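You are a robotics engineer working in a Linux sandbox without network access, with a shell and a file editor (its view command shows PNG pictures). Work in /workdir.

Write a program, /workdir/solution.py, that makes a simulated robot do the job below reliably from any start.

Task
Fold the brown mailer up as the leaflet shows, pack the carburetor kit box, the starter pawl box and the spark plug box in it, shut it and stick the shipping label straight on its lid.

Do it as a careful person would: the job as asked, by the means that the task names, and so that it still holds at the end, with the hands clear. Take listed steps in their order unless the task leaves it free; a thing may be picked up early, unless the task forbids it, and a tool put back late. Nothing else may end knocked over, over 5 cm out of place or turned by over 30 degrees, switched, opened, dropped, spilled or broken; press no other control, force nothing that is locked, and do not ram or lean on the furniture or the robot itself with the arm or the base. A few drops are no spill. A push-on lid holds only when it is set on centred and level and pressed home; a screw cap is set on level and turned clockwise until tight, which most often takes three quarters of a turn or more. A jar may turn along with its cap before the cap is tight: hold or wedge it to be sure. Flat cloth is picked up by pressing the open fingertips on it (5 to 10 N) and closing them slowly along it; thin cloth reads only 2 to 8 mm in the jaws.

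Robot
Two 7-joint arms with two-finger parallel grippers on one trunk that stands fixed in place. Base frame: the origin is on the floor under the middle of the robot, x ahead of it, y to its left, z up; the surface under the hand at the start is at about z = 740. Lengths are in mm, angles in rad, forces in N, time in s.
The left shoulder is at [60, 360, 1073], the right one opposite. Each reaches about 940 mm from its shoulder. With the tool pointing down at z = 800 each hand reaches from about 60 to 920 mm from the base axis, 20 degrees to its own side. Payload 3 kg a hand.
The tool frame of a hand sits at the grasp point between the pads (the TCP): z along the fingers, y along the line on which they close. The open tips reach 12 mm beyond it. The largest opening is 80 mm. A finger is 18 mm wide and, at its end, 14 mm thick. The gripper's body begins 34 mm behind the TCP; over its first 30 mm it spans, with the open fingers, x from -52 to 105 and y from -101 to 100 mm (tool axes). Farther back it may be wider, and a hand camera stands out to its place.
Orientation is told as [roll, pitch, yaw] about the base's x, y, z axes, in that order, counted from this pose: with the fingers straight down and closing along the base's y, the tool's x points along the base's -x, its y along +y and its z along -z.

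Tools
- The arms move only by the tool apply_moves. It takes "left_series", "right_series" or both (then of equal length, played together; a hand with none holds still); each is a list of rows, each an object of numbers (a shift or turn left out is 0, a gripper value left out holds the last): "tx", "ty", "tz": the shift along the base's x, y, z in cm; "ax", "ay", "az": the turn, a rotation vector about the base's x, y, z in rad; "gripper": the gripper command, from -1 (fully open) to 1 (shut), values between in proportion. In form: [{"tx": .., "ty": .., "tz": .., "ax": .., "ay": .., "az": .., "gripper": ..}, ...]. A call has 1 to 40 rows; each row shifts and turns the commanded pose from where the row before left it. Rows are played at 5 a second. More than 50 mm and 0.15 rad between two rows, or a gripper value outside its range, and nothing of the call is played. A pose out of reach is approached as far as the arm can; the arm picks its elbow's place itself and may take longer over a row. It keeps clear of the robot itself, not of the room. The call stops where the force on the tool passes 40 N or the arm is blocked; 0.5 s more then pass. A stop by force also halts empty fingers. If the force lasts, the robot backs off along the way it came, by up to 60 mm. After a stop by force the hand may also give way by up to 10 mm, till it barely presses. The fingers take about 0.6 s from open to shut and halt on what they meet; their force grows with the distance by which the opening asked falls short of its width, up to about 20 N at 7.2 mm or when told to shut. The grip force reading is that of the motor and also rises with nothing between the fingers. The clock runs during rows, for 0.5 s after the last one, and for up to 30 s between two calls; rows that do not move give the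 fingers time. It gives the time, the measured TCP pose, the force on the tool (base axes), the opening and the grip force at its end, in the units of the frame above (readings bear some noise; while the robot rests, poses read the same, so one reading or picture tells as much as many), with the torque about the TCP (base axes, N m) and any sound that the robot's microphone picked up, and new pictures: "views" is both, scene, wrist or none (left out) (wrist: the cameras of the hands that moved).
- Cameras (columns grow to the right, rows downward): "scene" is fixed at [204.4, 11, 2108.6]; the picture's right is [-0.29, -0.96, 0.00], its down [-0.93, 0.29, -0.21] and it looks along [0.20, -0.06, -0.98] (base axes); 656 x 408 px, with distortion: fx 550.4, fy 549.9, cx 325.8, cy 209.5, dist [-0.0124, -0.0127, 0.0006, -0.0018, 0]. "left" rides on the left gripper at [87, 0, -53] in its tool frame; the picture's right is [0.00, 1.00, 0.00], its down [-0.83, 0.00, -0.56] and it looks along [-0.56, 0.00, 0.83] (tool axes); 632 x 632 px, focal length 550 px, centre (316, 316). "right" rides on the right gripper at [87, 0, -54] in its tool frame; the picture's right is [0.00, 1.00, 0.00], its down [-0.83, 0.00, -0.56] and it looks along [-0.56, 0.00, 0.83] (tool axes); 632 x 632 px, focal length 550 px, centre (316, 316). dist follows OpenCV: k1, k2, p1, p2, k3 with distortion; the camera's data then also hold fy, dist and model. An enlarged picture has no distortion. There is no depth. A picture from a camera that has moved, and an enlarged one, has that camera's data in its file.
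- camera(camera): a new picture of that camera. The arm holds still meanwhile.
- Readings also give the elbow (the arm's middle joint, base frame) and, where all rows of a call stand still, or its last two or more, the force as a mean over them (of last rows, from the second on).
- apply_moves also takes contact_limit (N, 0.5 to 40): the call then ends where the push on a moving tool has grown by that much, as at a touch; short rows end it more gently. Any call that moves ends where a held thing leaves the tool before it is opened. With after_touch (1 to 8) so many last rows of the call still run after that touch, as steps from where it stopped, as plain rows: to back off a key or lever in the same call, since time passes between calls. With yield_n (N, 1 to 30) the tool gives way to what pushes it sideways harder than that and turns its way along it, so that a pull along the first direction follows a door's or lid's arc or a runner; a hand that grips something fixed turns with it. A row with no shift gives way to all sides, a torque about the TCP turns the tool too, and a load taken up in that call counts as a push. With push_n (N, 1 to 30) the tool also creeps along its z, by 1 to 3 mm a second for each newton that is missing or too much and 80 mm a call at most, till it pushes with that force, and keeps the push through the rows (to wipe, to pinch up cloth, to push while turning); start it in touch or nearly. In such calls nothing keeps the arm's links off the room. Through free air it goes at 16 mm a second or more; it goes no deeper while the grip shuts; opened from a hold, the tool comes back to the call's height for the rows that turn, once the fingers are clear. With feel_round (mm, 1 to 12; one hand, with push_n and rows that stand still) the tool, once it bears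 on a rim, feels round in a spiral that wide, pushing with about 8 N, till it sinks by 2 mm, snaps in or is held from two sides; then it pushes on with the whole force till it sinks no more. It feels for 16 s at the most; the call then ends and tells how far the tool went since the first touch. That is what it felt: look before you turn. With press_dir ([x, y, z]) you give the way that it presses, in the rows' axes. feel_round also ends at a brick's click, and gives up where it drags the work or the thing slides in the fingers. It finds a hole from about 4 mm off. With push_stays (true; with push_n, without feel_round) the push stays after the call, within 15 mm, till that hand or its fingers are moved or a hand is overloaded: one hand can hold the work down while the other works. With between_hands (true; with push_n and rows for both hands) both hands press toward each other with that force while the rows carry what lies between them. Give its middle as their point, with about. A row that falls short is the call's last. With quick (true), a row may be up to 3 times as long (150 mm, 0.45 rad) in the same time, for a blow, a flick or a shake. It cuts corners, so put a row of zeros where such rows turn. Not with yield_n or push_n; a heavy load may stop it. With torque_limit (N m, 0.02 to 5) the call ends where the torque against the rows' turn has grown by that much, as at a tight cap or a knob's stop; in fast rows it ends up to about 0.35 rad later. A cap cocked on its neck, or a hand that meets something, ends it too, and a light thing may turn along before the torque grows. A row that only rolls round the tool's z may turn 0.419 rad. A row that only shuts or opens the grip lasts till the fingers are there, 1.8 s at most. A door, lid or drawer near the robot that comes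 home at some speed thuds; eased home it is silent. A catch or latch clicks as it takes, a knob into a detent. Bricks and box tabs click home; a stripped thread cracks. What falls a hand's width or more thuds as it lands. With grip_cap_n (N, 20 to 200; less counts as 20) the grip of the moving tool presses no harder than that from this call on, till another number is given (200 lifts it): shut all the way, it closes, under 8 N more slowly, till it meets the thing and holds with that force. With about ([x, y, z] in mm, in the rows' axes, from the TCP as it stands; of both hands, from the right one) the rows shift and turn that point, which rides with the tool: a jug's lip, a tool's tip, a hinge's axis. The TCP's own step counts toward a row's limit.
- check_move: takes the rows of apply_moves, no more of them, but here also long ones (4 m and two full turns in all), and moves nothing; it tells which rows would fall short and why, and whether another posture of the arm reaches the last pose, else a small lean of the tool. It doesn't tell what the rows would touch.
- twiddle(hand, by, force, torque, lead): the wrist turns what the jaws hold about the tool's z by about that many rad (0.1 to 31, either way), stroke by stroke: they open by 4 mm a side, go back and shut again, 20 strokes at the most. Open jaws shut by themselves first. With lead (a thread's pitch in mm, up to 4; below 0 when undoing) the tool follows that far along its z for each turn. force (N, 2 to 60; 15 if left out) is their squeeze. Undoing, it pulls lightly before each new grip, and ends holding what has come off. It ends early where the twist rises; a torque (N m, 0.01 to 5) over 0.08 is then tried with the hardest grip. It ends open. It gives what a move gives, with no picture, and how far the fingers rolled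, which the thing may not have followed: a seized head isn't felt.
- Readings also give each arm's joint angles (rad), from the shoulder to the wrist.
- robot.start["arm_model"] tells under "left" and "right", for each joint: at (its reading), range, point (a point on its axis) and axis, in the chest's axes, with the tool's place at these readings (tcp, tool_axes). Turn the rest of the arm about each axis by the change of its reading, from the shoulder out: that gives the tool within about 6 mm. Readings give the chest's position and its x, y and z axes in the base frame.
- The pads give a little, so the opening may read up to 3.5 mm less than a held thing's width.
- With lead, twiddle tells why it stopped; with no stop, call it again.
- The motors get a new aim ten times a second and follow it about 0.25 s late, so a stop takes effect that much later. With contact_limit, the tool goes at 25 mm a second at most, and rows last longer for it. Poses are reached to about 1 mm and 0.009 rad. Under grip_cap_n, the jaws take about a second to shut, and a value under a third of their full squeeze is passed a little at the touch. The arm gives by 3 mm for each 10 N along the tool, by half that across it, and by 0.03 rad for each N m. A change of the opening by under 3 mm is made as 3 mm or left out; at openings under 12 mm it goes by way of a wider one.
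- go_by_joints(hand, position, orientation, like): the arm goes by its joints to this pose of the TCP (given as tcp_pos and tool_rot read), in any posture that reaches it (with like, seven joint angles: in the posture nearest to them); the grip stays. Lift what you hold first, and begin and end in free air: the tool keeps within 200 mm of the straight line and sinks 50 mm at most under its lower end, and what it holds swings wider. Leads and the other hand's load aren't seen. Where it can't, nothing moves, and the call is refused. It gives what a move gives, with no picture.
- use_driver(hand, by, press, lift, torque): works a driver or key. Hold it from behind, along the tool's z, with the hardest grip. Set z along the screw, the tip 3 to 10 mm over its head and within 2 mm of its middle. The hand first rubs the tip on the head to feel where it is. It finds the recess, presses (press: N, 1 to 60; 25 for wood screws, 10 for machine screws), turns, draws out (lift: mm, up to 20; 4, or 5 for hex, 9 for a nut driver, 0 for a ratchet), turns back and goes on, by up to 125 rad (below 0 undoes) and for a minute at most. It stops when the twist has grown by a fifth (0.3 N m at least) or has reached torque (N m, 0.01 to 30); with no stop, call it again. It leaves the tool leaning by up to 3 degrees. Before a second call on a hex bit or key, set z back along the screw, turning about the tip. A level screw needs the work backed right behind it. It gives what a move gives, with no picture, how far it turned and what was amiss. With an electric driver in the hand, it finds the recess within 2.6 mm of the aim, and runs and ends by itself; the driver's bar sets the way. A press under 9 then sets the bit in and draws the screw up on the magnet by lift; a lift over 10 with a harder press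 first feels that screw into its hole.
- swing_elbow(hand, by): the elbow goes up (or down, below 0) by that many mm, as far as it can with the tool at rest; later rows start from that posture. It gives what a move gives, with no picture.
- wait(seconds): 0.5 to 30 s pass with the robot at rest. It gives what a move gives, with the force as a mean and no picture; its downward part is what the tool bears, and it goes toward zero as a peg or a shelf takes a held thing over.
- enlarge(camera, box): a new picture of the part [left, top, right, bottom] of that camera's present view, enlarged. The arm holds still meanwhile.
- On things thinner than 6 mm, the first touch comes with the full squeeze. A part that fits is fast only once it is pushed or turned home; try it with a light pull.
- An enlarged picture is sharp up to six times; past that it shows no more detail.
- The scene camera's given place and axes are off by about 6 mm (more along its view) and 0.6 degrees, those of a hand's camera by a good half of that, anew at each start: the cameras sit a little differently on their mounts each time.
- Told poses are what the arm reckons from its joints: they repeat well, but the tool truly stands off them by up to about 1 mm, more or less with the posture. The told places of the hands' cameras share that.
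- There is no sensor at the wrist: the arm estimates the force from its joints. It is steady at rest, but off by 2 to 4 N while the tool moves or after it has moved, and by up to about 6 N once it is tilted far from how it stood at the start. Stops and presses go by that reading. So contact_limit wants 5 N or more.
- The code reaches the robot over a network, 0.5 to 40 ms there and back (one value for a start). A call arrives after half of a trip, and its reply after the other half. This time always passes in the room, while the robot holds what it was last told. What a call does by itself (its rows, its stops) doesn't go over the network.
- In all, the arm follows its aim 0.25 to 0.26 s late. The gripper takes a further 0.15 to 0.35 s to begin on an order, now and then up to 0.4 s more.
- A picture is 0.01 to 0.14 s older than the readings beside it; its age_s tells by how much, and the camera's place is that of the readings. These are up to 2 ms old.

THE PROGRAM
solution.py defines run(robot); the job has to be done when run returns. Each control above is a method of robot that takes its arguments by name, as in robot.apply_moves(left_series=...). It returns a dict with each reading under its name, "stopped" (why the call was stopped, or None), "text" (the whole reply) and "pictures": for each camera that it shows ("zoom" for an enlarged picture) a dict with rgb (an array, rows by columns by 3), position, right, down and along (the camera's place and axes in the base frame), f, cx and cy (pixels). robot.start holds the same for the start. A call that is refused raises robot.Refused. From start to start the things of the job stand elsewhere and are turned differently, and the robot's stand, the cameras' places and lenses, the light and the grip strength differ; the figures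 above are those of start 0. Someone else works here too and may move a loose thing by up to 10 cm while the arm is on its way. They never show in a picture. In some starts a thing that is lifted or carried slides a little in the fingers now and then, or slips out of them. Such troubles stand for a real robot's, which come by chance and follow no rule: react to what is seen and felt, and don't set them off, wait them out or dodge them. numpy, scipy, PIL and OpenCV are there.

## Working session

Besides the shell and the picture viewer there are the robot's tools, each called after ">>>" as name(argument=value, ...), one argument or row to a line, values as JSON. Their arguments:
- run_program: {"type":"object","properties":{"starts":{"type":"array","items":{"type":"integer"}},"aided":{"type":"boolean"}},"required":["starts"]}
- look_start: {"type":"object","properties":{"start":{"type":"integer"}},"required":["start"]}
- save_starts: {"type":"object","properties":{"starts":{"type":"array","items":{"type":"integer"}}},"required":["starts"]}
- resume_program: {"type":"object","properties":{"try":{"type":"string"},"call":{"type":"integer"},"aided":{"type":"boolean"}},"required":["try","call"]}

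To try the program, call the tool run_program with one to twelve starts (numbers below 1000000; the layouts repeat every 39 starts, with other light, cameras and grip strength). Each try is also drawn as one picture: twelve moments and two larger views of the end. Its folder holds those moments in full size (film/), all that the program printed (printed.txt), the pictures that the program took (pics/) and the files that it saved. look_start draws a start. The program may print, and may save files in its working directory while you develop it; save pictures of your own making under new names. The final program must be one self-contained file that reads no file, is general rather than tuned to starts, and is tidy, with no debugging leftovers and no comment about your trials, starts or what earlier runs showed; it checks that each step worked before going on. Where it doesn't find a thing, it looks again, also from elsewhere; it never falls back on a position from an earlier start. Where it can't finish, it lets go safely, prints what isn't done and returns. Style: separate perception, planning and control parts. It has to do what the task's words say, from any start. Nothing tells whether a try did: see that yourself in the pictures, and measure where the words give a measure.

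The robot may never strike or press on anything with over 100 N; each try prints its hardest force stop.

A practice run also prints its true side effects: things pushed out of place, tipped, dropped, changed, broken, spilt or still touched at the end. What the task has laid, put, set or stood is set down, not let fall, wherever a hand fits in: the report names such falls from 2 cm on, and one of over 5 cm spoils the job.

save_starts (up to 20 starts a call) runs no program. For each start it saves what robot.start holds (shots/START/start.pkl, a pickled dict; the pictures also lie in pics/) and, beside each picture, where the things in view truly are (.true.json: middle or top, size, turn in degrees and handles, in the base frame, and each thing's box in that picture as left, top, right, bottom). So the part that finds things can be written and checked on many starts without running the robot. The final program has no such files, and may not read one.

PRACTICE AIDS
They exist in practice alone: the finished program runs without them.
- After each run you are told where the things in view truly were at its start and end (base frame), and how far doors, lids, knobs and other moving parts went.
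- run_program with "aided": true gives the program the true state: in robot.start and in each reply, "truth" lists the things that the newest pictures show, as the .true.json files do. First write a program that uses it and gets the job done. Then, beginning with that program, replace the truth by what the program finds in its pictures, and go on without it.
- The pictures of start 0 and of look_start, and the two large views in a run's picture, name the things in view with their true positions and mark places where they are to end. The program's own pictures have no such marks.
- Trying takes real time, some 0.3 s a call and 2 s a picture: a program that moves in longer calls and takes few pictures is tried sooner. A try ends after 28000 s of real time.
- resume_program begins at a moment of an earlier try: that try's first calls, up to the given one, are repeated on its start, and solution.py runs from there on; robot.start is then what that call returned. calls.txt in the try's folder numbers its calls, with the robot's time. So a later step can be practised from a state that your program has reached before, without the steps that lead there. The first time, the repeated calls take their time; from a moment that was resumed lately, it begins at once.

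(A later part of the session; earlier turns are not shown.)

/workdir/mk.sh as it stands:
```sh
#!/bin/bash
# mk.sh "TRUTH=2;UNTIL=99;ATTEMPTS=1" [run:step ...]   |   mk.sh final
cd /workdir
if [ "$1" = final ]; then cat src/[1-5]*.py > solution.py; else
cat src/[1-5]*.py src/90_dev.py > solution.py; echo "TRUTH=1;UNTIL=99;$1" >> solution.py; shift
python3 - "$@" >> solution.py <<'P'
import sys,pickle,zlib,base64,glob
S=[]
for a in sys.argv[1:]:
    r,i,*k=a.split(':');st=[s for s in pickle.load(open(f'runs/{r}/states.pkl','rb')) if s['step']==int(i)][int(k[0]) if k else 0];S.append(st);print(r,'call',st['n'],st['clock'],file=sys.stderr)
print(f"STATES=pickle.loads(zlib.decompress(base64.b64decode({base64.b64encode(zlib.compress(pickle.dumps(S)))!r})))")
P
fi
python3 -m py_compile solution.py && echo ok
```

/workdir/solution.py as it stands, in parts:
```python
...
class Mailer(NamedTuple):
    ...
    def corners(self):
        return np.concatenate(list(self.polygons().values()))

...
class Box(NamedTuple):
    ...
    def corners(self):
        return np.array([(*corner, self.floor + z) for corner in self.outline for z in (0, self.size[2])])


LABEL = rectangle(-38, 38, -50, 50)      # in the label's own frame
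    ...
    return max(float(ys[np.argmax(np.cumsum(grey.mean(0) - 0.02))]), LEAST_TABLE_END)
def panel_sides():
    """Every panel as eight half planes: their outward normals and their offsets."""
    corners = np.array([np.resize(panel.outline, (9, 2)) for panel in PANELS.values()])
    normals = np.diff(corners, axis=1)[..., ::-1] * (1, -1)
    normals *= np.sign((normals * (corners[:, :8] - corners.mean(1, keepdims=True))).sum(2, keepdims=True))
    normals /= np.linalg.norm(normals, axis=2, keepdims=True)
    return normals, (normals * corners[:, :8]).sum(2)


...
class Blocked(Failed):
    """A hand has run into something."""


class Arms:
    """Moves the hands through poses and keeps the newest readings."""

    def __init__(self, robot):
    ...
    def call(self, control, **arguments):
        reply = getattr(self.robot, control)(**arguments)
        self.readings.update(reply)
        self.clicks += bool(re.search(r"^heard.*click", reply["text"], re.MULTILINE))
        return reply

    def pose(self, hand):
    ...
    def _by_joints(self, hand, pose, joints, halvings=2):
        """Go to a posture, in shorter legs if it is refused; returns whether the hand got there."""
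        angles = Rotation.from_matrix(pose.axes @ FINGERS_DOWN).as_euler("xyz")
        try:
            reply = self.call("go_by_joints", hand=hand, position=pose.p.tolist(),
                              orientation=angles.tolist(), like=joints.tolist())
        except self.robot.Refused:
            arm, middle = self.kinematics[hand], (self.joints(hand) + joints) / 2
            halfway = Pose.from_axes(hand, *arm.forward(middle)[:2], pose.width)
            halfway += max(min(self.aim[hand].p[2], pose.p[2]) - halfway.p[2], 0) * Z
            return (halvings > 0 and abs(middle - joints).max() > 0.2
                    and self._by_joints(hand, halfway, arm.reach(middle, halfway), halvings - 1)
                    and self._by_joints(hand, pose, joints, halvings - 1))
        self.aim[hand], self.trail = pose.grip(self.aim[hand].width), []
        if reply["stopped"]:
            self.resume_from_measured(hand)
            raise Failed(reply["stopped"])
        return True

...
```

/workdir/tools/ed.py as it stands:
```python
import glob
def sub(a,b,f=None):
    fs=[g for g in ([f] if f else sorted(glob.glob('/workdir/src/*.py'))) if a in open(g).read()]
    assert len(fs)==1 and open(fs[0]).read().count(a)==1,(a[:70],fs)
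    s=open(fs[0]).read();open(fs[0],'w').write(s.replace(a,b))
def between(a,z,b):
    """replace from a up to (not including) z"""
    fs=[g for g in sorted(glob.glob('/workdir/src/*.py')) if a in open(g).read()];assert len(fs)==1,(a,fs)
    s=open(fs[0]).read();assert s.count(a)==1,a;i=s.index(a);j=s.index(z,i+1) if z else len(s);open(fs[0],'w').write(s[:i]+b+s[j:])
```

```bash
cd /workdir; python3 - <<'E'
import sys;sys.path.insert(0,'tools')
from ed import *
sub('''    """A hand has run into something."""
''','''    """A hand has run into something."""


class Refused(Failed):
    """The robot has not taken a call."""
''')
sub('''        reply = getattr(self.robot, control)(**arguments)
''','''        try:
            reply = getattr(self.robot, control)(**arguments)
        except self.robot.Refused as refusal:
            raise Refused(str(refusal)) from refusal
''')
sub('''        except self.robot.Refused:
''','''        except Refused:
''')
sub('def panel_sides():','\n\ndef panel_sides():')
E
./mk.sh final; python3 -m pyflakes solution.py 2>&1 | head; awk 'length>120' solution.py | wc -l; python3 - <<'E'
import re,ast
s=open('/workdir/solution.py').read();t=ast.parse(s)
names=[n.name for n in ast.walk(t) if isinstance(n,(ast.FunctionDef,ast.ClassDef))]+[x.id for n in t.body if isinstance(n,ast.Assign) for tt in n.targets for x in ast.walk(tt) if isinstance(x,ast.Name)]
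print([n for n in names if len(re.findall(r'\b'+n+r'\b',s))<2])
for i,l in enumerate(s.split('\n')):
    if len(l)>120:print(i+1,len(l),l.strip()[:130])
E
OMP_NUM_THREADS=1 python3 dev/dry2.py 3,20 2>&1 | grep -v "|" | cut -c1-200
```

```text
ok
python3.13: No module named pyflakes
3
['__add__']
731 123 self.maps.append(cv2.blur(evidence * view.clear, (self.SHRINK,) * 2)[::self.SHRINK, ::self.SHRINK] * cell ** 2)
849 121 rim = [(LABEL + np.sign(LABEL) * grow * (2 * cell + 1.5), weight) for grow, weight in ((1, -1), (0, 1), (-1, 0))]
1105 122 return np.concatenate([np.linspace(corners[..., leg, :], corners[..., leg + 1, :], count + 1, axis=-2)[..., 1:, :]
draw 20 1 carbu [737. 305. -99.] [-30.3 -17.5] 16 -28
3 714s 368 calls [503.   -9.7 463.   -9.7 463.   -9.7 463.   -9.7] 
20 792s 423 calls [403. 180. 403. 180. 503. 210. 440. 100.] 
```

```bash
cd /workdir; python3 - <<'E'
import sys;sys.path.insert(0,'tools')
from ed import *
sub('''            self.maps.append(cv2.blur(evidence * view.clear, (self.SHRINK,) * 2)[::self.SHRINK, ::self.SHRINK] * cell ** 2)
''','''            blurred = cv2.blur(evidence * view.clear, (self.SHRINK, self.SHRINK))
            self.maps.append(blurred[::self.SHRINK, ::self.SHRINK] * cell ** 2)
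''')
sub('''        rim = [(LABEL + np.sign(LABEL) * grow * (2 * cell + 1.5), weight) for grow, weight in ((1, -1), (0, 1), (-1, 0))]
''','''        rim = [(LABEL + np.sign(LABEL) * grow * (2 * cell + 1.5), weight)
               for grow, weight in ((1, -1), (0, 1), (-1, 0))]
''')
sub('''        return np.concatenate([np.linspace(corners[..., leg, :], corners[..., leg + 1, :], count + 1, axis=-2)[..., 1:, :]
                               for leg, count in enumerate(counts)], -2)
''','''        legs = [np.linspace(corners[..., leg, :], corners[..., leg + 1, :], count + 1, axis=-2)
                for leg, count in enumerate(counts)]
        return np.concatenate([leg[..., 1:, :] for leg in legs], -2)
''')
E
./mk.sh final; OMP_NUM_THREADS=1 python3 dev/dry2.py 3,20 0 3 2>&1 | grep -v "|" | cut -c1-200; rm -rf /tmp/src_084; cp -r src /tmp/src_084; grep -n "#" solution.py | grep -v "=====" | cut -c1-160 | head -70
```

```text
ok
3 107s 57 calls [503.   -9.7 463.   -9.7 463.   -9.7 463.   -9.7] 
20 164s 98 calls [403. 180. 403. 180. 503. 210. 440. 100.] 
23:# Geometry
27:TABLE = 740.0                            # height of the table top
31:TIP = 12.2                               # the fingertips lie this far beyond the TCP
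32:FINGER = 13.3                            # thickness of a fingertip along the closing line
170:CARD = 2.8                               # thickness of the board
171:WALL_CREASE = 61.7                       # the front and back creases, from the middle
175:WALL = 64.8                              # height of the walls, crease to crease
178:RIM = 67.0                               # height of the folded box
279:LABEL = rectangle(-38, 38, -50, 50)      # in the label's own frame
282:LEAST_TABLE_END = 540.0                  # a wall stands at the table's left end, which lies at least this far out
283:ELBOW_MARGIN = 60                        # the middle of the elbow keeps this far from there
284:HAND_MARGIN = 125                        # and the fingers this far
294:        self.low[1] = 0                  # the shoulder is kept on one side of its singular posture
406:# Perception
409:CARD_WARMTH = 0.44                       # log(red / blue) of the card, over that of the grey table
936:# Planning
939:TABLE_FRAME = Frame((0, 0), -90)         # the mailer is worked on with its front toward the robot
940:FREE_DEPTH = 465                         # the blank keeps to this much of the table
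941:LEAFLET_DEPTH = 522                      # the leaflet stands behind this much of it
942:MIDDLE = vec(0, 60)                      # the flat blank's centre of weight
980:# ---- sliding the flat blank
1157:# ---- the small boxes
1160:GRIP_PLAY = 16                           # the fingers come down this much wider than a box
1245:# where the boxes go: across the mailer, lean of the hand, height of the fingertips
1256:# ---- the front and back walls; `end` is -1 for the front one and 1 for the back one
1278:FAR_PINCH = 126                          # so far across, a hand takes the other half of the front wall
1320:# ---- the ears
1348:# ---- the side walls
1374:# arguments of on_side
1394:# ---- the lid
1464:# ---- the label
1467:NIP_REACH = 37                           # the held label's middle lies this far beyond the fingertips
1468:LABEL_SAG = 12                           # and its far end hangs down this far
1469:LABEL_SHOWN, LABEL_LAID = (-7, 125), (-35, 14)           # v and height of the fingertips over the lid
1470:LABEL_PINNED = 38                        # v at which the left hand holds its far end down
1520:# Control
1524:COMPLIANCE = vec(0.17, 0.17, 0.27)       # mm by which the arm gives for each N
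1544:        self.clicks = 0                  # how often a click has been heard
1545:        self.trail = []                  # the rows played since a hand was last in free air
1701:        if stops is None:                # the elbow may first have to come round, with the tool at rest
1714:# The job
1736:        self.views = []                  # the newest pictures of the mailer
1737:        self.clicks_before = {}          # how many clicks had been heard when each side was begun
1738:        self.load = None                 # the hand that holds a box, and that box's name
1739:        self.nip = None                  # how the right hand holds the label
1740:        self.laid_with = None            # how it held the label that it has laid
1757:    # ---- looking
1806:    # ---- getting about, and holding the mailer
1881:    # ---- mishaps
1949:    # ---- finding the things, and sliding the blank
1999:        with contextlib.suppress(Blocked):                # where the card catches, the stroke ends early
2007:    # ---- the small boxes
2075:    # ---- the front and back walls
2150:    # ---- the ears and the sides
2260:    # ---- the lid
2353:    # ---- the label
2409:        self.arms.grip("right", 0)       # a label that has come away with the finger is nipped again
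```

>>> run_program(
  starts=[156,161,163,165,166,168,176,177,179,181,188,191],
  aided=false,
)

```text
start 156: the program ran to its end; ended at 1082 s after 688 calls; force stops 7, the hardest at 54 N; side effects: none; picture: runs/084_start156/film.png
truly, at the start (base frame, mm): brown mailer middle [442.0, -40.0, 741.0], turned -110.0 degrees; carburetor kit box middle [463.0, 248.0, 748.0], turned 18.0 degrees; brown mailer inside top [446.0, -41.0, 743.0], turned -110.0 degrees; starter pawl box middle [557.0, 313.0, 748.0], turned 124.0 degrees; spark plug box middle [712.0, 132.0, 751.0], turned -163.0 degrees; shipping label middle [479.0, -344.0, 815.0], turned -121.0 degrees; brown mailer back wall middle [531.0, -72.0, 741.0], turned to -0.0 degrees (shut 90.0, open 0.0); brown mailer right back ear middle [487.0, -186.0, 741.0], turned to 0.0 degrees (shut 90.0, open 0.0); brown mailer right lid wing middle [580.0, -209.0, 741.0], turned to 0.0 degrees (shut 90.0, open 0.0); brown mailer lid middle [617.0, -104.0, 741.0], turned to -0.0 degrees (shut 90.0, open 0.0); brown mailer right outer wall middle [397.0, -162.0, 741.0], turned to 0.0 degrees (shut 90.0, open 0.0); brown mailer tuck flap middle [701.0, -135.0, 741.0], turned to -0.0 degrees (shut 90.0, open 0.0); brown mailer right wall top middle [385.0, -196.0, 741.0], turned to 0.0 degrees (shut 90.0, open 0.0); label feeder middle [507.0, -361.0, 777.0], turned -121.0 degrees; brown mailer left lid wing middle [656.0, 0.0, 741.0], turned to 0.0 degrees (shut 90.0, open 0.0); brown mailer left back ear middle [572.0, 43.0, 741.0], turned to 0.0 degrees (shut 90.0, open 0.0)
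truly, at the end (base frame, mm): brown mailer middle [528.0, 148.0, 742.0], turned -95.0 degrees; carburetor kit box middle [452.0, 460.0, 748.0], turned 19.0 degrees; brown mailer inside top [532.0, 148.0, 743.0], turned -95.0 degrees; starter pawl box middle [611.0, 419.0, 748.0], turned 124.0 degrees; shipping label middle [479.0, -344.0, 815.0], turned -121.0 degrees; brown mailer left inner wall middle [542.0, 297.0, 807.0], turned to 20.9 degrees (shut 90.0, open 0.0); brown mailer left wall top middle [542.0, 305.0, 772.0], turned to 59.3 degrees (shut 90.0, open 0.0); brown mailer right inner wall middle [509.0, -53.0, 743.0], turned to 1.1 degrees (shut 90.0, open 0.0); brown mailer right lid wing middle [629.0, 27.0, 853.0], turned to 1.0 degrees (shut 90.0, open 0.0); brown mailer right wall top middle [512.0, -18.0, 742.0], turned to 1.0 degrees (shut 90.0, open 0.0); brown mailer left front ear middle [499.0, 247.0, 776.0], turned to 88.7 degrees (shut 90.0, open 0.0); brown mailer left outer wall middle [540.0, 276.0, 755.0], turned to 25.0 degrees (shut 90.0, open 0.0); brown mailer right back ear middle [561.0, 40.0, 777.0], turned to 69.5 degrees (shut 90.0, open 0.0); brown mailer right front ear middle [481.0, 56.0, 776.0], turned to 87.1 degrees (shut 90.0, open 0.0); brown mailer right outer wall middle [516.0, 18.0, 742.0], turned to -0.0 degrees (shut 90.0, open 0.0); brown mailer left lid wing middle [650.0, 249.0, 853.0], turned to 0.0 degrees (shut 90.0, open 0.0)
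truly, parts that move: brown mailer back wall turns from 90 (shut) to 0 (open) degrees: -0 at the start, -0 to 141.8 on the way, 77.9 at the end; brown mailer right back ear turns from 90 (shut) to 0 (open) degrees: 0 at the start, -0.9 to 148.6 on the way, 69.5 at the end; brown mailer right lid wing turns from 90 (shut) to 0 (open) degrees: 0 at the start, 0 to 1.9 on the way, 1 at the end; brown mailer lid turns from 90 (shut) to 0 (open) degrees: -0 at the start, -49.7 to 9.7 on the way, -26.2 at the end; brown mailer right outer wall turns from 90 (shut) to 0 (open) degrees: 0 at the start, -27.8 to 11.6 on the way, -0 at the end; brown mailer tuck flap turns from 90 (shut) to 0 (open) degrees: -0 at the start, -4 to 0.9 on the way, -1.3 at the end; brown mailer right wall top turns from 90 (shut) to 0 (open) degrees: 0 at the start, -2.1 to 2.1 on the way, 1 at the end; brown mailer left lid wing turns from 90 (shut) to 0 (open) degrees: 0 at the start, 0 to 0 on the way, 0 at the end
Trying to fold the left back ear in: the left back ear stays at 70 degrees
Trying to roll the left side in: stopped in row 8 (left hand): the force on the tool passed its limit at 40 N (the readings are from after the stop); the commanded pose is now the measured one
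Trying to roll the left side in: stopped in row 3 (left hand): the force on the tool passed its limit at 49 N (the readings are from after the stop); the commanded pose is now the measured one
Trying to roll the left side in: stopped in row 3 (left hand): the force on the tool passed its limit at 52 N (the readings are from after the stop); the commanded pose is now the measured one
Trying to roll the left side in: stopped in row 6 (left hand): the force on the tool passed its limit at 54 N (the readings are from after the stop); the commanded pose is now the measured one
Backing off: stopped in row 2 (left hand): the force on the tool passed its limit at 40 N (the readings are from after the stop); the commanded pose is now the measured one
Trying to roll the left side in: the inner wall has not locked
Trying to roll the left side in: stopped in row 3 (left hand): the force on the tool passed its limit at 45 N (the readings are from after the stop); the commanded pose is now the measured one
Backing off: stopped in row 2 (left hand): the force on the tool passed its limit at 43 N (the readings are from after the stop); the commanded pose is now the measured one
Not done: roll the left side in; roll the right side in; pack the carburetor kit box; pack the starter pawl box; pack the spark plug box; fold the left lid wing in; fold the right lid wing in; fold the tuck flap; shut the lid; stick the label on the lid

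start 161: the program ran to its end; ended at 920 s after 596 calls; force stops 0; side effects: none; picture: runs/084_start161/film.png
truly, at the start (base frame, mm): brown mailer middle [611.0, -67.0, 741.0], turned 170.0 degrees; carburetor kit box middle [511.0, 129.0, 748.0], turned 5.0 degrees; brown mailer inside top [610.0, -71.0, 743.0], turned 170.0 degrees; starter pawl box middle [731.0, 233.0, 748.0], turned -130.0 degrees; spark plug box middle [632.0, 219.0, 751.0], turned 133.0 degrees; shipping label middle [519.0, -459.0, 815.0], turned -116.0 degrees; brown mailer tuck flap middle [562.0, -338.0, 741.0], turned to -0.0 degrees (shut 90.0, open 0.0); brown mailer lid middle [578.0, -250.0, 741.0], turned to -0.0 degrees (shut 90.0, open 0.0); label feeder middle [549.0, -474.0, 777.0], turned -116.0 degrees; brown mailer left lid wing middle [687.0, -271.0, 741.0], turned to 0.0 degrees (shut 90.0, open 0.0); brown mailer right lid wing middle [468.0, -231.0, 741.0], turned to 0.0 degrees (shut 90.0, open 0.0); brown mailer back wall middle [594.0, -160.0, 741.0], turned to -0.0 degrees (shut 90.0, open 0.0); brown mailer left back ear middle [715.0, -180.0, 741.0], turned to 0.0 degrees (shut 90.0, open 0.0); brown mailer right back ear middle [474.0, -136.0, 741.0], turned to 0.0 degrees (shut 90.0, open 0.0); brown mailer right front ear middle [507.0, 46.0, 741.0], turned to -0.0 degrees (shut 90.0, open 0.0); brown mailer left outer wall middle [740.0, -91.0, 741.0], turned to 0.0 degrees (shut 90.0, open 0.0)
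truly, at the end (base frame, mm): brown mailer middle [418.0, -27.0, 741.0], turned -92.0 degrees; shipping label middle [420.0, -45.0, 806.0], turned -92.0 degrees; brown mailer left wall top middle [422.0, 68.0, 807.0], turned to 81.6 degrees (shut 90.0, open 0.0); brown mailer right wall top middle [415.0, -122.0, 807.0], turned to 86.7 degrees (shut 90.0, open 0.0); brown mailer left outer wall middle [422.0, 72.0, 774.0], turned to 89.6 degrees (shut 90.0, open 0.0); brown mailer left lid wing middle [422.0, 60.0, 780.0], turned to 89.1 degrees (shut 90.0, open 0.0); brown mailer left inner wall middle [422.0, 65.0, 775.0], turned to 97.7 degrees (shut 90.0, open 0.0); brown mailer right outer wall middle [414.0, -125.0, 774.0], turned to 89.6 degrees (shut 90.0, open 0.0); brown mailer right lid wing middle [416.0, -114.0, 780.0], turned to 89.1 degrees (shut 90.0, open 0.0); brown mailer right inner wall middle [415.0, -118.0, 775.0], turned to 92.7 degrees (shut 90.0, open 0.0); brown mailer left front ear middle [388.0, 70.0, 773.0], turned to 89.5 degrees (shut 90.0, open 0.0); brown mailer right front ear middle [380.0, -121.0, 773.0], turned to 89.5 degrees (shut 90.0, open 0.0); label feeder middle [549.0, -474.0, 777.0], turned -116.0 degrees; brown mailer lid middle [419.0, -27.0, 804.0], turned to 91.4 degrees (shut 90.0, open 0.0); brown mailer back wall middle [479.0, -29.0, 774.0], turned to 90.8 degrees (shut 90.0, open 0.0); brown mailer tuck flap middle [360.0, -25.0, 773.0], turned to 88.1 degrees (shut 90.0, open 0.0)
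truly, parts that move: brown mailer tuck flap turns from 90 (shut) to 0 (open) degrees: -0 at the start, -1.8 to 118 on the way, 88.1 at the end; brown mailer lid turns from 90 (shut) to 0 (open) degrees: -0 at the start, -49.6 to 91.4 on the way, 91.4 at the end; brown mailer left lid wing turns from 90 (shut) to 0 (open) degrees: 0 at the start, 0 to 148.1 on the way, 89.1 at the end; brown mailer right lid wing turns from 90 (shut) to 0 (open) degrees: 0 at the start, 0 to 147.7 on the way, 89.1 at the end; brown mailer back wall turns from 90 (shut) to 0 (open) degrees: -0 at the start, -0 to 140.4 on the way, 90.8 at the end; brown mailer left back ear turns from 90 (shut) to 0 (open) degrees: 0 at the start, -11.5 to 149.7 on the way, 89.6 at the end; brown mailer right back ear turns from 90 (shut) to 0 (open) degrees: 0 at the start, -11.5 to 145.7 on the way, 89.6 at the end; brown mailer right front ear turns from 90 (shut) to 0 (open) degrees: -0 at the start, -18.2 to 152.4 on the way, 89.5 at the end
The job is done.

start 163: the program ran to its end; ended at 894 s after 580 calls; force stops 1, the hardest at 40 N; side effects: none; picture: runs/084_start163/film.png
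truly, at the start (base frame, mm): brown mailer middle [558.0, 72.0, 741.0], turned -112.0 degrees; carburetor kit box middle [698.0, 345.0, 748.0], turned 102.0 degrees; brown mailer inside top [561.0, 71.0, 743.0], turned -112.0 degrees; starter pawl box middle [808.0, 236.0, 748.0], turned -64.0 degrees; spark plug box middle [476.0, 302.0, 751.0], turned -22.0 degrees; shipping label middle [675.0, -339.0, 815.0], turned -69.0 degrees; brown mailer left front ear middle [517.0, 220.0, 741.0], turned to -0.0 degrees (shut 90.0, open 0.0); brown mailer front wall middle [471.0, 107.0, 741.0], turned to 0.0 degrees (shut 90.0, open 0.0); brown mailer left outer wall middle [606.0, 194.0, 741.0], turned to 0.0 degrees (shut 90.0, open 0.0); brown mailer left wall top middle [620.0, 227.0, 741.0], turned to 0.0 degrees (shut 90.0, open 0.0); brown mailer left inner wall middle [633.0, 260.0, 741.0], turned to 0.0 degrees (shut 90.0, open 0.0); label feeder middle [706.0, -328.0, 777.0], turned -69.0 degrees; brown mailer right lid wing middle [690.0, -101.0, 741.0], turned to 0.0 degrees (shut 90.0, open 0.0); brown mailer right back ear middle [598.0, -76.0, 741.0], turned to 0.0 degrees (shut 90.0, open 0.0); brown mailer left back ear middle [689.0, 151.0, 741.0], turned to 0.0 degrees (shut 90.0, open 0.0); brown mailer right front ear middle [426.0, -7.0, 741.0], turned to -0.0 degrees (shut 90.0, open 0.0)
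truly, at the end (base frame, mm): brown mailer middle [510.0, 26.0, 741.0], turned -89.0 degrees; shipping label middle [514.0, 7.0, 806.0], turned -89.0 degrees; brown mailer right wall top middle [512.0, -69.0, 807.0], turned to 87.7 degrees (shut 90.0, open 0.0); brown mailer left wall top middle [508.0, 121.0, 807.0], turned to 80.2 degrees (shut 90.0, open 0.0); brown mailer right outer wall middle [512.0, -72.0, 774.0], turned to 89.6 degrees (shut 90.0, open 0.0); brown mailer left outer wall middle [508.0, 125.0, 774.0], turned to 89.7 degrees (shut 90.0, open 0.0); brown mailer right lid wing middle [512.0, -61.0, 780.0], turned to 89.1 degrees (shut 90.0, open 0.0); brown mailer left inner wall middle [508.0, 117.0, 776.0], turned to 99.1 degrees (shut 90.0, open 0.0); brown mailer right inner wall middle [511.0, -65.0, 775.0], turned to 91.7 degrees (shut 90.0, open 0.0); brown mailer left lid wing middle [509.0, 113.0, 780.0], turned to 89.1 degrees (shut 90.0, open 0.0); brown mailer left front ear middle [473.0, 120.0, 773.0], turned to 89.6 degrees (shut 90.0, open 0.0); label feeder middle [706.0, -328.0, 777.0], turned -69.0 degrees; brown mailer lid middle [510.0, 26.0, 804.0], turned to 91.5 degrees (shut 90.0, open 0.0); brown mailer back wall middle [571.0, 27.0, 774.0], turned to 90.7 degrees (shut 90.0, open 0.0); brown mailer tuck flap middle [451.0, 25.0, 773.0], turned to 88.1 degrees (shut 90.0, open 0.0); brown mailer front wall middle [448.0, 25.0, 774.0], turned to 89.4 degrees (shut 90.0, open 0.0)
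truly, parts that move: brown mailer left front ear turns from 90 (shut) to 0 (open) degrees: -0 at the start, -19.9 to 153 on the way, 89.6 at the end; brown mailer front wall turns from 90 (shut) to 0 (open) degrees: 0 at the start, 0 to 143.7 on the way, 89.4 at the end; brown mailer left outer wall turns from 90 (shut) to 0 (open) degrees: 0 at the start, -0.1 to 90.5 on the way, 89.7 at the end; brown mailer left wall top turns from 90 (shut) to 0 (open) degrees: 0 at the start, -0.1 to 88 on the way, 80.2 at the end; brown mailer left inner wall turns from 90 (shut) to 0 (open) degrees: 0 at the start, 0 to 112 on the way, 99.1 at the end; brown mailer right lid wing turns from 90 (shut) to 0 (open) degrees: 0 at the start, 0 to 148.4 on the way, 89.1 at the end; brown mailer right back ear turns from 90 (shut) to 0 (open) degrees: 0 at the start, -1 to 147.7 on the way, 89.5 at the end; brown mailer left back ear turns from 90 (shut) to 0 (open) degrees: 0 at the start, -9.8 to 149.9 on the way, 89.6 at the end
Trying to shut the lid: stopped in row 18 (right hand): the force on the tool passed its limit at 40 N (the readings are from after the stop); the commanded pose is now the measured one
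The job is done.

start 165: the program ran to its end; ended at 880 s after 569 calls; force stops 0; side effects: none; picture: runs/084_start165/film.png
truly, at the start (base frame, mm): brown mailer middle [519.0, -101.0, 741.0], turned -123.0 degrees; carburetor kit box middle [599.0, 283.0, 748.0], turned 43.0 degrees; brown mailer inside top [522.0, -104.0, 743.0], turned -123.0 degrees; starter pawl box middle [711.0, 253.0, 748.0], turned 40.0 degrees; spark plug box middle [621.0, 164.0, 751.0], turned -99.0 degrees; shipping label middle [504.0, -519.0, 815.0], turned -97.0 degrees; brown mailer right lid wing middle [615.0, -297.0, 741.0], turned to 0.0 degrees (shut 90.0, open 0.0); brown mailer right back ear middle [529.0, -255.0, 742.0], turned to 0.0 degrees (shut 90.0, open 0.0); brown mailer lid middle [675.0, -203.0, 741.0], turned to -0.0 degrees (shut 90.0, open 0.0); brown mailer back wall middle [598.0, -153.0, 741.0], turned to -0.0 degrees (shut 90.0, open 0.0); brown mailer right outer wall middle [447.0, -211.0, 741.0], turned to 0.0 degrees (shut 90.0, open 0.0); brown mailer tuck flap middle [749.0, -252.0, 741.0], turned to -0.0 degrees (shut 90.0, open 0.0); brown mailer right wall top middle [428.0, -241.0, 741.0], turned to 0.0 degrees (shut 90.0, open 0.0); brown mailer right inner wall middle [408.0, -271.0, 742.0], turned to 0.0 degrees (shut 90.0, open 0.0); brown mailer left lid wing middle [736.0, -110.0, 741.0], turned to 0.0 degrees (shut 90.0, open 0.0); brown mailer left back ear middle [663.0, -49.0, 741.0], turned to 0.0 degrees (shut 90.0, open 0.0)
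truly, at the end (base frame, mm): brown mailer middle [421.0, -28.0, 741.0], turned -89.0 degrees; shipping label middle [423.0, -49.0, 806.0], turned -90.0 degrees; brown mailer left wall top middle [420.0, 68.0, 807.0], turned to 81.1 degrees (shut 90.0, open 0.0); brown mailer right wall top middle [421.0, -123.0, 807.0], turned to 89.3 degrees (shut 90.0, open 0.0); brown mailer left outer wall middle [420.0, 71.0, 774.0], turned to 89.6 degrees (shut 90.0, open 0.0); brown mailer left lid wing middle [421.0, 60.0, 780.0], turned to 89.1 degrees (shut 90.0, open 0.0); brown mailer left inner wall middle [420.0, 64.0, 776.0], turned to 98.2 degrees (shut 90.0, open 0.0); brown mailer right outer wall middle [421.0, -126.0, 774.0], turned to 89.6 degrees (shut 90.0, open 0.0); brown mailer right lid wing middle [422.0, -115.0, 780.0], turned to 89.1 degrees (shut 90.0, open 0.0); brown mailer right inner wall middle [421.0, -119.0, 775.0], turned to 90.1 degrees (shut 90.0, open 0.0); brown mailer left front ear middle [385.0, 67.0, 773.0], turned to 89.6 degrees (shut 90.0, open 0.0); brown mailer right front ear middle [387.0, -123.0, 773.0], turned to 89.5 degrees (shut 90.0, open 0.0); brown mailer lid middle [421.0, -27.0, 804.0], turned to 91.4 degrees (shut 90.0, open 0.0); label feeder middle [537.0, -523.0, 777.0], turned -97.0 degrees; brown mailer back wall middle [482.0, -27.0, 774.0], turned to 90.9 degrees (shut 90.0, open 0.0); brown mailer tuck flap middle [362.0, -28.0, 773.0], turned to 88.2 degrees (shut 90.0, open 0.0)
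truly, parts that move: brown mailer right lid wing turns from 90 (shut) to 0 (open) degrees: 0 at the start, 0 to 148.4 on the way, 89.1 at the end; brown mailer right back ear turns from 90 (shut) to 0 (open) degrees: 0 at the start, -12.6 to 148.3 on the way, 89.6 at the end; brown mailer lid turns from 90 (shut) to 0 (open) degrees: -0 at the start, -49.8 to 91.4 on the way, 91.4 at the end; brown mailer back wall turns from 90 (shut) to 0 (open) degrees: -0 at the start, -0 to 140.9 on the way, 90.9 at the end; brown mailer right outer wall turns from 90 (shut) to 0 (open) degrees: 0 at the start, 0 to 90.4 on the way, 89.6 at the end; brown mailer tuck flap turns from 90 (shut) to 0 (open) degrees: -0 at the start, -3.9 to 119.2 on the way, 88.2 at the end; brown mailer right wall top turns from 90 (shut) to 0 (open) degrees: 0 at the start, -0.1 to 98.7 on the way, 89.3 at the end; brown mailer right inner wall turns from 90 (shut) to 0 (open) degrees: 0 at the start, 0 to 109.4 on the way, 90.1 at the end
The job is done.

start 166: the program ran to its end; ended at 963 s after 627 calls; force stops 0; side effects: none; picture: runs/084_start166/film.png
truly, at the start (base frame, mm): brown mailer middle [557.0, -47.0, 741.0], turned -100.0 degrees; carburetor kit box middle [740.0, 204.0, 748.0], turned 148.0 degrees; brown mailer inside top [560.0, -48.0, 743.0], turned -100.0 degrees; starter pawl box middle [800.0, 320.0, 748.0], turned 99.0 degrees; spark plug box middle [433.0, 263.0, 751.0], turned -138.0 degrees; shipping label middle [505.0, -364.0, 815.0], turned -82.0 degrees; brown mailer right wall top middle [528.0, -212.0, 741.0], turned to -0.0 degrees (shut 90.0, open 0.0); brown mailer right inner wall middle [522.0, -246.0, 741.0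], turned to 0.0 degrees (shut 90.0, open 0.0); label feeder middle [538.0, -360.0, 777.0], turned -82.0 degrees; brown mailer right outer wall middle [534.0, -176.0, 741.0], turned to -0.0 degrees (shut 90.0, open 0.0); brown mailer right back ear middle [627.0, -184.0, 741.0], turned to 0.0 degrees (shut 90.0, open 0.0); brown mailer right front ear middle [444.0, -152.0, 741.0], turned to -0.0 degrees (shut 90.0, open 0.0); brown mailer right lid wing middle [722.0, -189.0, 741.0], turned to 0.0 degrees (shut 90.0, open 0.0); brown mailer back wall middle [649.0, -63.0, 741.0], turned to 0.0 degrees (shut 90.0, open 0.0); brown mailer left inner wall middle [591.0, 152.0, 742.0], turned to 0.0 degrees (shut 90.0, open 0.0); brown mailer front wall middle [464.0, -31.0, 741.0], turned to 0.0 degrees (shut 90.0, open 0.0)
truly, at the end (base frame, mm): brown mailer middle [432.0, 11.0, 741.0], turned -90.0 degrees; shipping label middle [433.0, -7.0, 806.0], turned -90.0 degrees; brown mailer right wall top middle [431.0, -84.0, 807.0], turned to 86.8 degrees (shut 90.0, open 0.0); label feeder middle [538.0, -360.0, 777.0], turned -83.0 degrees; brown mailer left wall top middle [432.0, 106.0, 807.0], turned to 83.1 degrees (shut 90.0, open 0.0); brown mailer right outer wall middle [431.0, -88.0, 774.0], turned to 89.6 degrees (shut 90.0, open 0.0); brown mailer left outer wall middle [432.0, 110.0, 774.0], turned to 89.6 degrees (shut 90.0, open 0.0); brown mailer right lid wing middle [432.0, -76.0, 780.0], turned to 89.1 degrees (shut 90.0, open 0.0); brown mailer right inner wall middle [431.0, -80.0, 775.0], turned to 92.6 degrees (shut 90.0, open 0.0); brown mailer left lid wing middle [432.0, 98.0, 780.0], turned to 89.1 degrees (shut 90.0, open 0.0); brown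 mailer left inner wall middle [432.0, 102.0, 775.0], turned to 96.2 degrees (shut 90.0, open 0.0); brown mailer right front ear middle [397.0, -84.0, 773.0], turned to 89.5 degrees (shut 90.0, open 0.0); brown mailer left front ear middle [397.0, 106.0, 773.0], turned to 89.5 degrees (shut 90.0, open 0.0); brown mailer lid middle [432.0, 11.0, 804.0], turned to 91.4 degrees (shut 90.0, open 0.0); brown mailer back wall middle [493.0, 11.0, 774.0], turned to 90.8 degrees (shut 90.0, open 0.0); brown mailer tuck flap middle [373.0, 11.0, 773.0], turned to 88.2 degrees (shut 90.0, open 0.0)
truly, parts that move: brown mailer right wall top turns from 90 (shut) to 0 (open) degrees: -0 at the start, -0.1 to 98.2 on the way, 86.8 at the end; brown mailer right inner wall turns from 90 (shut) to 0 (open) degrees: 0 at the start, 0 to 109.2 on the way, 92.6 at the end; brown mailer right outer wall turns from 90 (shut) to 0 (open) degrees: -0 at the start, -0 to 90.4 on the way, 89.6 at the end; brown mailer right back ear turns from 90 (shut) to 0 (open) degrees: 0 at the start, -0.9 to 150.4 on the way, 89.6 at the end; brown mailer right front ear turns from 90 (shut) to 0 (open) degrees: -0 at the start, -20.3 to 154.1 on the way, 89.5 at the end; brown mailer right lid wing turns from 90 (shut) to 0 (open) degrees: 0 at the start, 0 to 149.5 on the way, 89.1 at the end; brown mailer back wall turns from 90 (shut) to 0 (open) degrees: 0 at the start, 0 to 140.1 on the way, 90.8 at the end; brown mailer left inner wall turns from 90 (shut) to 0 (open) degrees: 0 at the start, -0.1 to 108.1 on the way, 96.2 at the end
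Trying to slide the blank to the table's edge: the fingers have lost their hold
The job is done.

start 168: the program ran to its end; ended at 966 s after 629 calls; force stops 1, the hardest at 40 N; side effects: none; picture: runs/084_start168/film.png
truly, at the start (base frame, mm): brown mailer middle [460.0, -23.0, 741.0], turned -148.0 degrees; carburetor kit box middle [380.0, 204.0, 748.0], turned 30.0 degrees; brown mailer inside top [462.0, -26.0, 743.0], turned -148.0 degrees; starter pawl box middle [573.0, 221.0, 748.0], turned 8.0 degrees; spark plug box middle [595.0, 300.0, 751.0], turned 22.0 degrees; shipping label middle [482.0, -497.0, 815.0], turned -120.0 degrees; brown mailer lid middle [558.0, -181.0, 741.0], turned to -0.0 degrees (shut 90.0, open 0.0); brown mailer tuck flap middle [605.0, -257.0, 741.0], turned to -0.0 degrees (shut 90.0, open 0.0); brown mailer left lid wing middle [653.0, -124.0, 741.0], turned to 0.0 degrees (shut 90.0, open 0.0); brown mailer back wall middle [510.0, -103.0, 741.0], turned to -0.0 degrees (shut 90.0, open 0.0); brown mailer left back ear middle [613.0, -37.0, 741.0], turned to 0.0 degrees (shut 90.0, open 0.0); brown mailer right lid wing middle [464.0, -241.0, 741.0], turned to 0.0 degrees (shut 90.0, open 0.0); brown mailer left front ear middle [516.0, 120.0, 741.0], turned to -0.0 degrees (shut 90.0, open 0.0); brown mailer left inner wall middle [632.0, 83.0, 741.0], turned to 0.0 degrees (shut 90.0, open 0.0); brown mailer right back ear middle [405.0, -166.0, 741.0], turned to 0.0 degrees (shut 90.0, open 0.0); brown mailer left wall top middle [602.0, 65.0, 741.0], turned to 0.0 degrees (shut 90.0, open 0.0)
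truly, at the end (base frame, mm): brown mailer middle [444.0, -17.0, 741.0], turned -91.0 degrees; shipping label middle [446.0, -39.0, 806.0], turned -91.0 degrees; brown mailer left wall top middle [445.0, 78.0, 807.0], turned to 80.1 degrees (shut 90.0, open 0.0); brown mailer right wall top middle [443.0, -112.0, 807.0], turned to 89.2 degrees (shut 90.0, open 0.0); brown mailer left outer wall middle [445.0, 81.0, 774.0], turned to 89.7 degrees (shut 90.0, open 0.0); brown mailer right outer wall middle [443.0, -116.0, 774.0], turned to 89.6 degrees (shut 90.0, open 0.0); brown mailer left lid wing middle [446.0, 70.0, 780.0], turned to 89.1 degrees (shut 90.0, open 0.0); brown mailer left inner wall middle [445.0, 74.0, 776.0], turned to 99.1 degrees (shut 90.0, open 0.0); brown mailer right lid wing middle [444.0, -105.0, 780.0], turned to 89.1 degrees (shut 90.0, open 0.0); brown mailer right inner wall middle [443.0, -109.0, 775.0], turned to 90.1 degrees (shut 90.0, open 0.0); brown mailer left front ear middle [411.0, 78.0, 773.0], turned to 89.6 degrees (shut 90.0, open 0.0); brown mailer right front ear middle [409.0, -112.0, 773.0], turned to 89.5 degrees (shut 90.0, open 0.0); brown mailer lid middle [445.0, -17.0, 804.0], turned to 91.5 degrees (shut 90.0, open 0.0); label feeder middle [510.0, -514.0, 777.0], turned -120.0 degrees; brown mailer back wall middle [505.0, -18.0, 774.0], turned to 90.7 degrees (shut 90.0, open 0.0); brown mailer tuck flap middle [385.0, -17.0, 773.0], turned to 88.1 degrees (shut 90.0, open 0.0)
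truly, parts that move: brown mailer lid turns from 90 (shut) to 0 (open) degrees: -0 at the start, -52.6 to 91.5 on the way, 91.5 at the end; brown mailer tuck flap turns from 90 (shut) to 0 (open) degrees: -0 at the start, -4.1 to 118.6 on the way, 88.1 at the end; brown mailer left lid wing turns from 90 (shut) to 0 (open) degrees: 0 at the start, 0 to 147.1 on the way, 89.1 at the end; brown mailer back wall turns from 90 (shut) to 0 (open) degrees: -0 at the start, -0 to 141.4 on the way, 90.7 at the end; brown mailer left back ear turns from 90 (shut) to 0 (open) degrees: 0 at the start, -13.7 to 150.4 on the way, 89.6 at the end; brown mailer right lid wing turns from 90 (shut) to 0 (open) degrees: 0 at the start, 0 to 148.3 on the way, 89.1 at the end; brown mailer left front ear turns from 90 (shut) to 0 (open) degrees: -0 at the start, -19.3 to 151 on the way, 89.6 at the end; brown mailer left inner wall turns from 90 (shut) to 0 (open) degrees: 0 at the start, -0.1 to 110.7 on the way, 99.1 at the end
Trying to pack the spark plug box: the fingers have lost their hold
Trying to shut the lid: stopped in row 14 (right hand): the force on the tool passed its limit at 40 N (the readings are from after the stop); the commanded pose is now the measured one
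The job is done.

start 176: the program ran to its end; ended at 1094 s after 768 calls; force stops 1, the hardest at 40 N; side effects: none; picture: runs/084_start176/film.png
truly, at the start (base frame, mm): brown mailer middle [434.0, 145.0, 741.0], turned -105.0 degrees; carburetor kit box middle [737.0, 305.0, 748.0], turned -99.0 degrees; brown mailer inside top [437.0, 144.0, 743.0], turned -105.0 degrees; starter pawl box middle [616.0, 315.0, 748.0], turned -134.0 degrees; spark plug box middle [675.0, 422.0, 751.0], turned 109.0 degrees; shipping label middle [601.0, -200.0, 815.0], turned -107.0 degrees; brown mailer left inner wall middle [487.0, 340.0, 741.0], turned to 0.0 degrees (shut 90.0, open 0.0); brown mailer left wall top middle [478.0, 306.0, 741.0], turned to 0.0 degrees (shut 90.0, open 0.0); brown mailer right lid wing middle [585.0, -12.0, 741.0], turned to 0.0 degrees (shut 90.0, open 0.0); brown mailer left outer wall middle [468.0, 271.0, 741.0], turned to 0.0 degrees (shut 90.0, open 0.0); brown mailer right back ear middle [491.0, 2.0, 741.0], turned to 0.0 degrees (shut 90.0, open 0.0); brown mailer left front ear middle [377.0, 288.0, 741.0], turned to -0.0 degrees (shut 90.0, open 0.0); brown mailer left back ear middle [555.0, 239.0, 741.0], turned to 0.0 degrees (shut 90.0, open 0.0); label feeder middle [632.0, -210.0, 777.0], turned -107.0 degrees; brown mailer lid middle [613.0, 96.0, 741.0], turned to -0.0 degrees (shut 90.0, open 0.0); brown mailer back wall middle [524.0, 120.0, 741.0], turned to -0.0 degrees (shut 90.0, open 0.0)
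truly, at the end (base frame, mm): brown mailer middle [427.0, 83.0, 741.0], turned -91.0 degrees; shipping label middle [430.0, 66.0, 806.0], turned -91.0 degrees; brown mailer right wall top middle [426.0, -12.0, 807.0], turned to 83.5 degrees (shut 90.0, open 0.0); brown mailer left wall top middle [429.0, 178.0, 807.0], turned to 79.3 degrees (shut 90.0, open 0.0); brown mailer right outer wall middle [426.0, -16.0, 774.0], turned to 89.6 degrees (shut 90.0, open 0.0); brown mailer right lid wing middle [427.0, -5.0, 780.0], turned to 89.1 degrees (shut 90.0, open 0.0); brown mailer right inner wall middle [426.0, -9.0, 775.0], turned to 95.8 degrees (shut 90.0, open 0.0); brown mailer right front ear middle [392.0, -12.0, 773.0], turned to 89.5 degrees (shut 90.0, open 0.0); brown mailer left outer wall middle [429.0, 181.0, 774.0], turned to 89.7 degrees (shut 90.0, open 0.0); brown mailer left lid wing middle [430.0, 170.0, 780.0], turned to 89.1 degrees (shut 90.0, open 0.0); brown mailer left inner wall middle [429.0, 174.0, 776.0], turned to 99.9 degrees (shut 90.0, open 0.0); brown mailer left front ear middle [395.0, 178.0, 773.0], turned to 89.6 degrees (shut 90.0, open 0.0); label feeder middle [632.0, -210.0, 777.0], turned -107.0 degrees; brown mailer lid middle [428.0, 83.0, 804.0], turned to 91.5 degrees (shut 90.0, open 0.0); brown mailer back wall middle [489.0, 82.0, 774.0], turned to 90.8 degrees (shut 90.0, open 0.0); brown mailer tuck flap middle [369.0, 84.0, 773.0], turned to 88.1 degrees (shut 90.0, open 0.0)
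truly, parts that move: brown mailer left inner wall turns from 90 (shut) to 0 (open) degrees: 0 at the start, -0.1 to 111.7 on the way, 99.9 at the end; brown mailer left wall top turns from 90 (shut) to 0 (open) degrees: 0 at the start, -0.1 to 84.3 on the way, 79.3 at the end; brown mailer right lid wing turns from 90 (shut) to 0 (open) degrees: 0 at the start, -1.1 to 150 on the way, 89.1 at the end; brown mailer left outer wall turns from 90 (shut) to 0 (open) degrees: 0 at the start, 0 to 90.4 on the way, 89.7 at the end; brown mailer right back ear turns from 90 (shut) to 0 (open) degrees: 0 at the start, -1 to 148.8 on the way, 89.6 at the end; brown mailer left front ear turns from 90 (shut) to 0 (open) degrees: -0 at the start, -18.3 to 152.5 on the way, 89.6 at the end; brown mailer left back ear turns from 90 (shut) to 0 (open) degrees: 0 at the start, -10.8 to 150.4 on the way, 89.6 at the end; brown mailer lid turns from 90 (shut) to 0 (open) degrees: -0 at the start, -48.2 to 91.5 on the way, 91.5 at the end
Trying to pack the carburetor kit box: stopped in row 1 (left hand): the force on the tool passed its limit at 40 N (the readings are from after the stop); the commanded pose is now the measured one
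Trying to fold the tuck flap: the left hand finds nothing to press on
Trying to fold the tuck flap: the left hand finds nothing to press on
Trying to fold the tuck flap: the left hand finds nothing to press on
Trying to fold the tuck flap: the left hand finds nothing to press on
Trying to shut the lid: the left hand finds nothing to press on
The job is done.

start 177: the program ran to its end; ended at 931 s after 599 calls; force stops 1, the hardest at 40 N; side effects: none; picture: runs/084_start177/film.png
truly, at the start (base frame, mm): brown mailer middle [423.0, -77.0, 741.0], turned -65.0 degrees; carburetor kit box middle [664.0, 252.0, 748.0], turned -169.0 degrees; brown mailer inside top [427.0, -76.0, 743.0], turned -65.0 degrees; starter pawl box middle [468.0, 179.0, 748.0], turned -171.0 degrees; spark plug box middle [501.0, 315.0, 751.0], turned 167.0 degrees; shipping label middle [496.0, -531.0, 815.0], turned -56.0 degrees; brown mailer right outer wall middle [478.0, -196.0, 741.0], turned to 0.0 degrees (shut 90.0, open 0.0); brown mailer right back ear middle [558.0, -150.0, 741.0], turned to 0.0 degrees (shut 90.0, open 0.0); brown mailer right wall top middle [493.0, -229.0, 741.0], turned to 0.0 degrees (shut 90.0, open 0.0); brown mailer right inner wall middle [508.0, -261.0, 741.0], turned to 0.0 degrees (shut 90.0, open 0.0); brown mailer back wall middle [509.0, -38.0, 741.0], turned to -0.0 degrees (shut 90.0, open 0.0); brown mailer right front ear middle [390.0, -227.0, 741.0], turned to -0.0 degrees (shut 90.0, open 0.0); brown mailer right lid wing middle [640.0, -100.0, 741.0], turned to 0.0 degrees (shut 90.0, open 0.0); brown mailer front wall middle [338.0, -116.0, 741.0], turned to 0.0 degrees (shut 90.0, open 0.0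); brown mailer lid middle [592.0, 1.0, 741.0], turned to -0.0 degrees (shut 90.0, open 0.0); brown mailer left back ear middle [456.0, 73.0, 741.0], turned to 0.0 degrees (shut 90.0, open 0.0)
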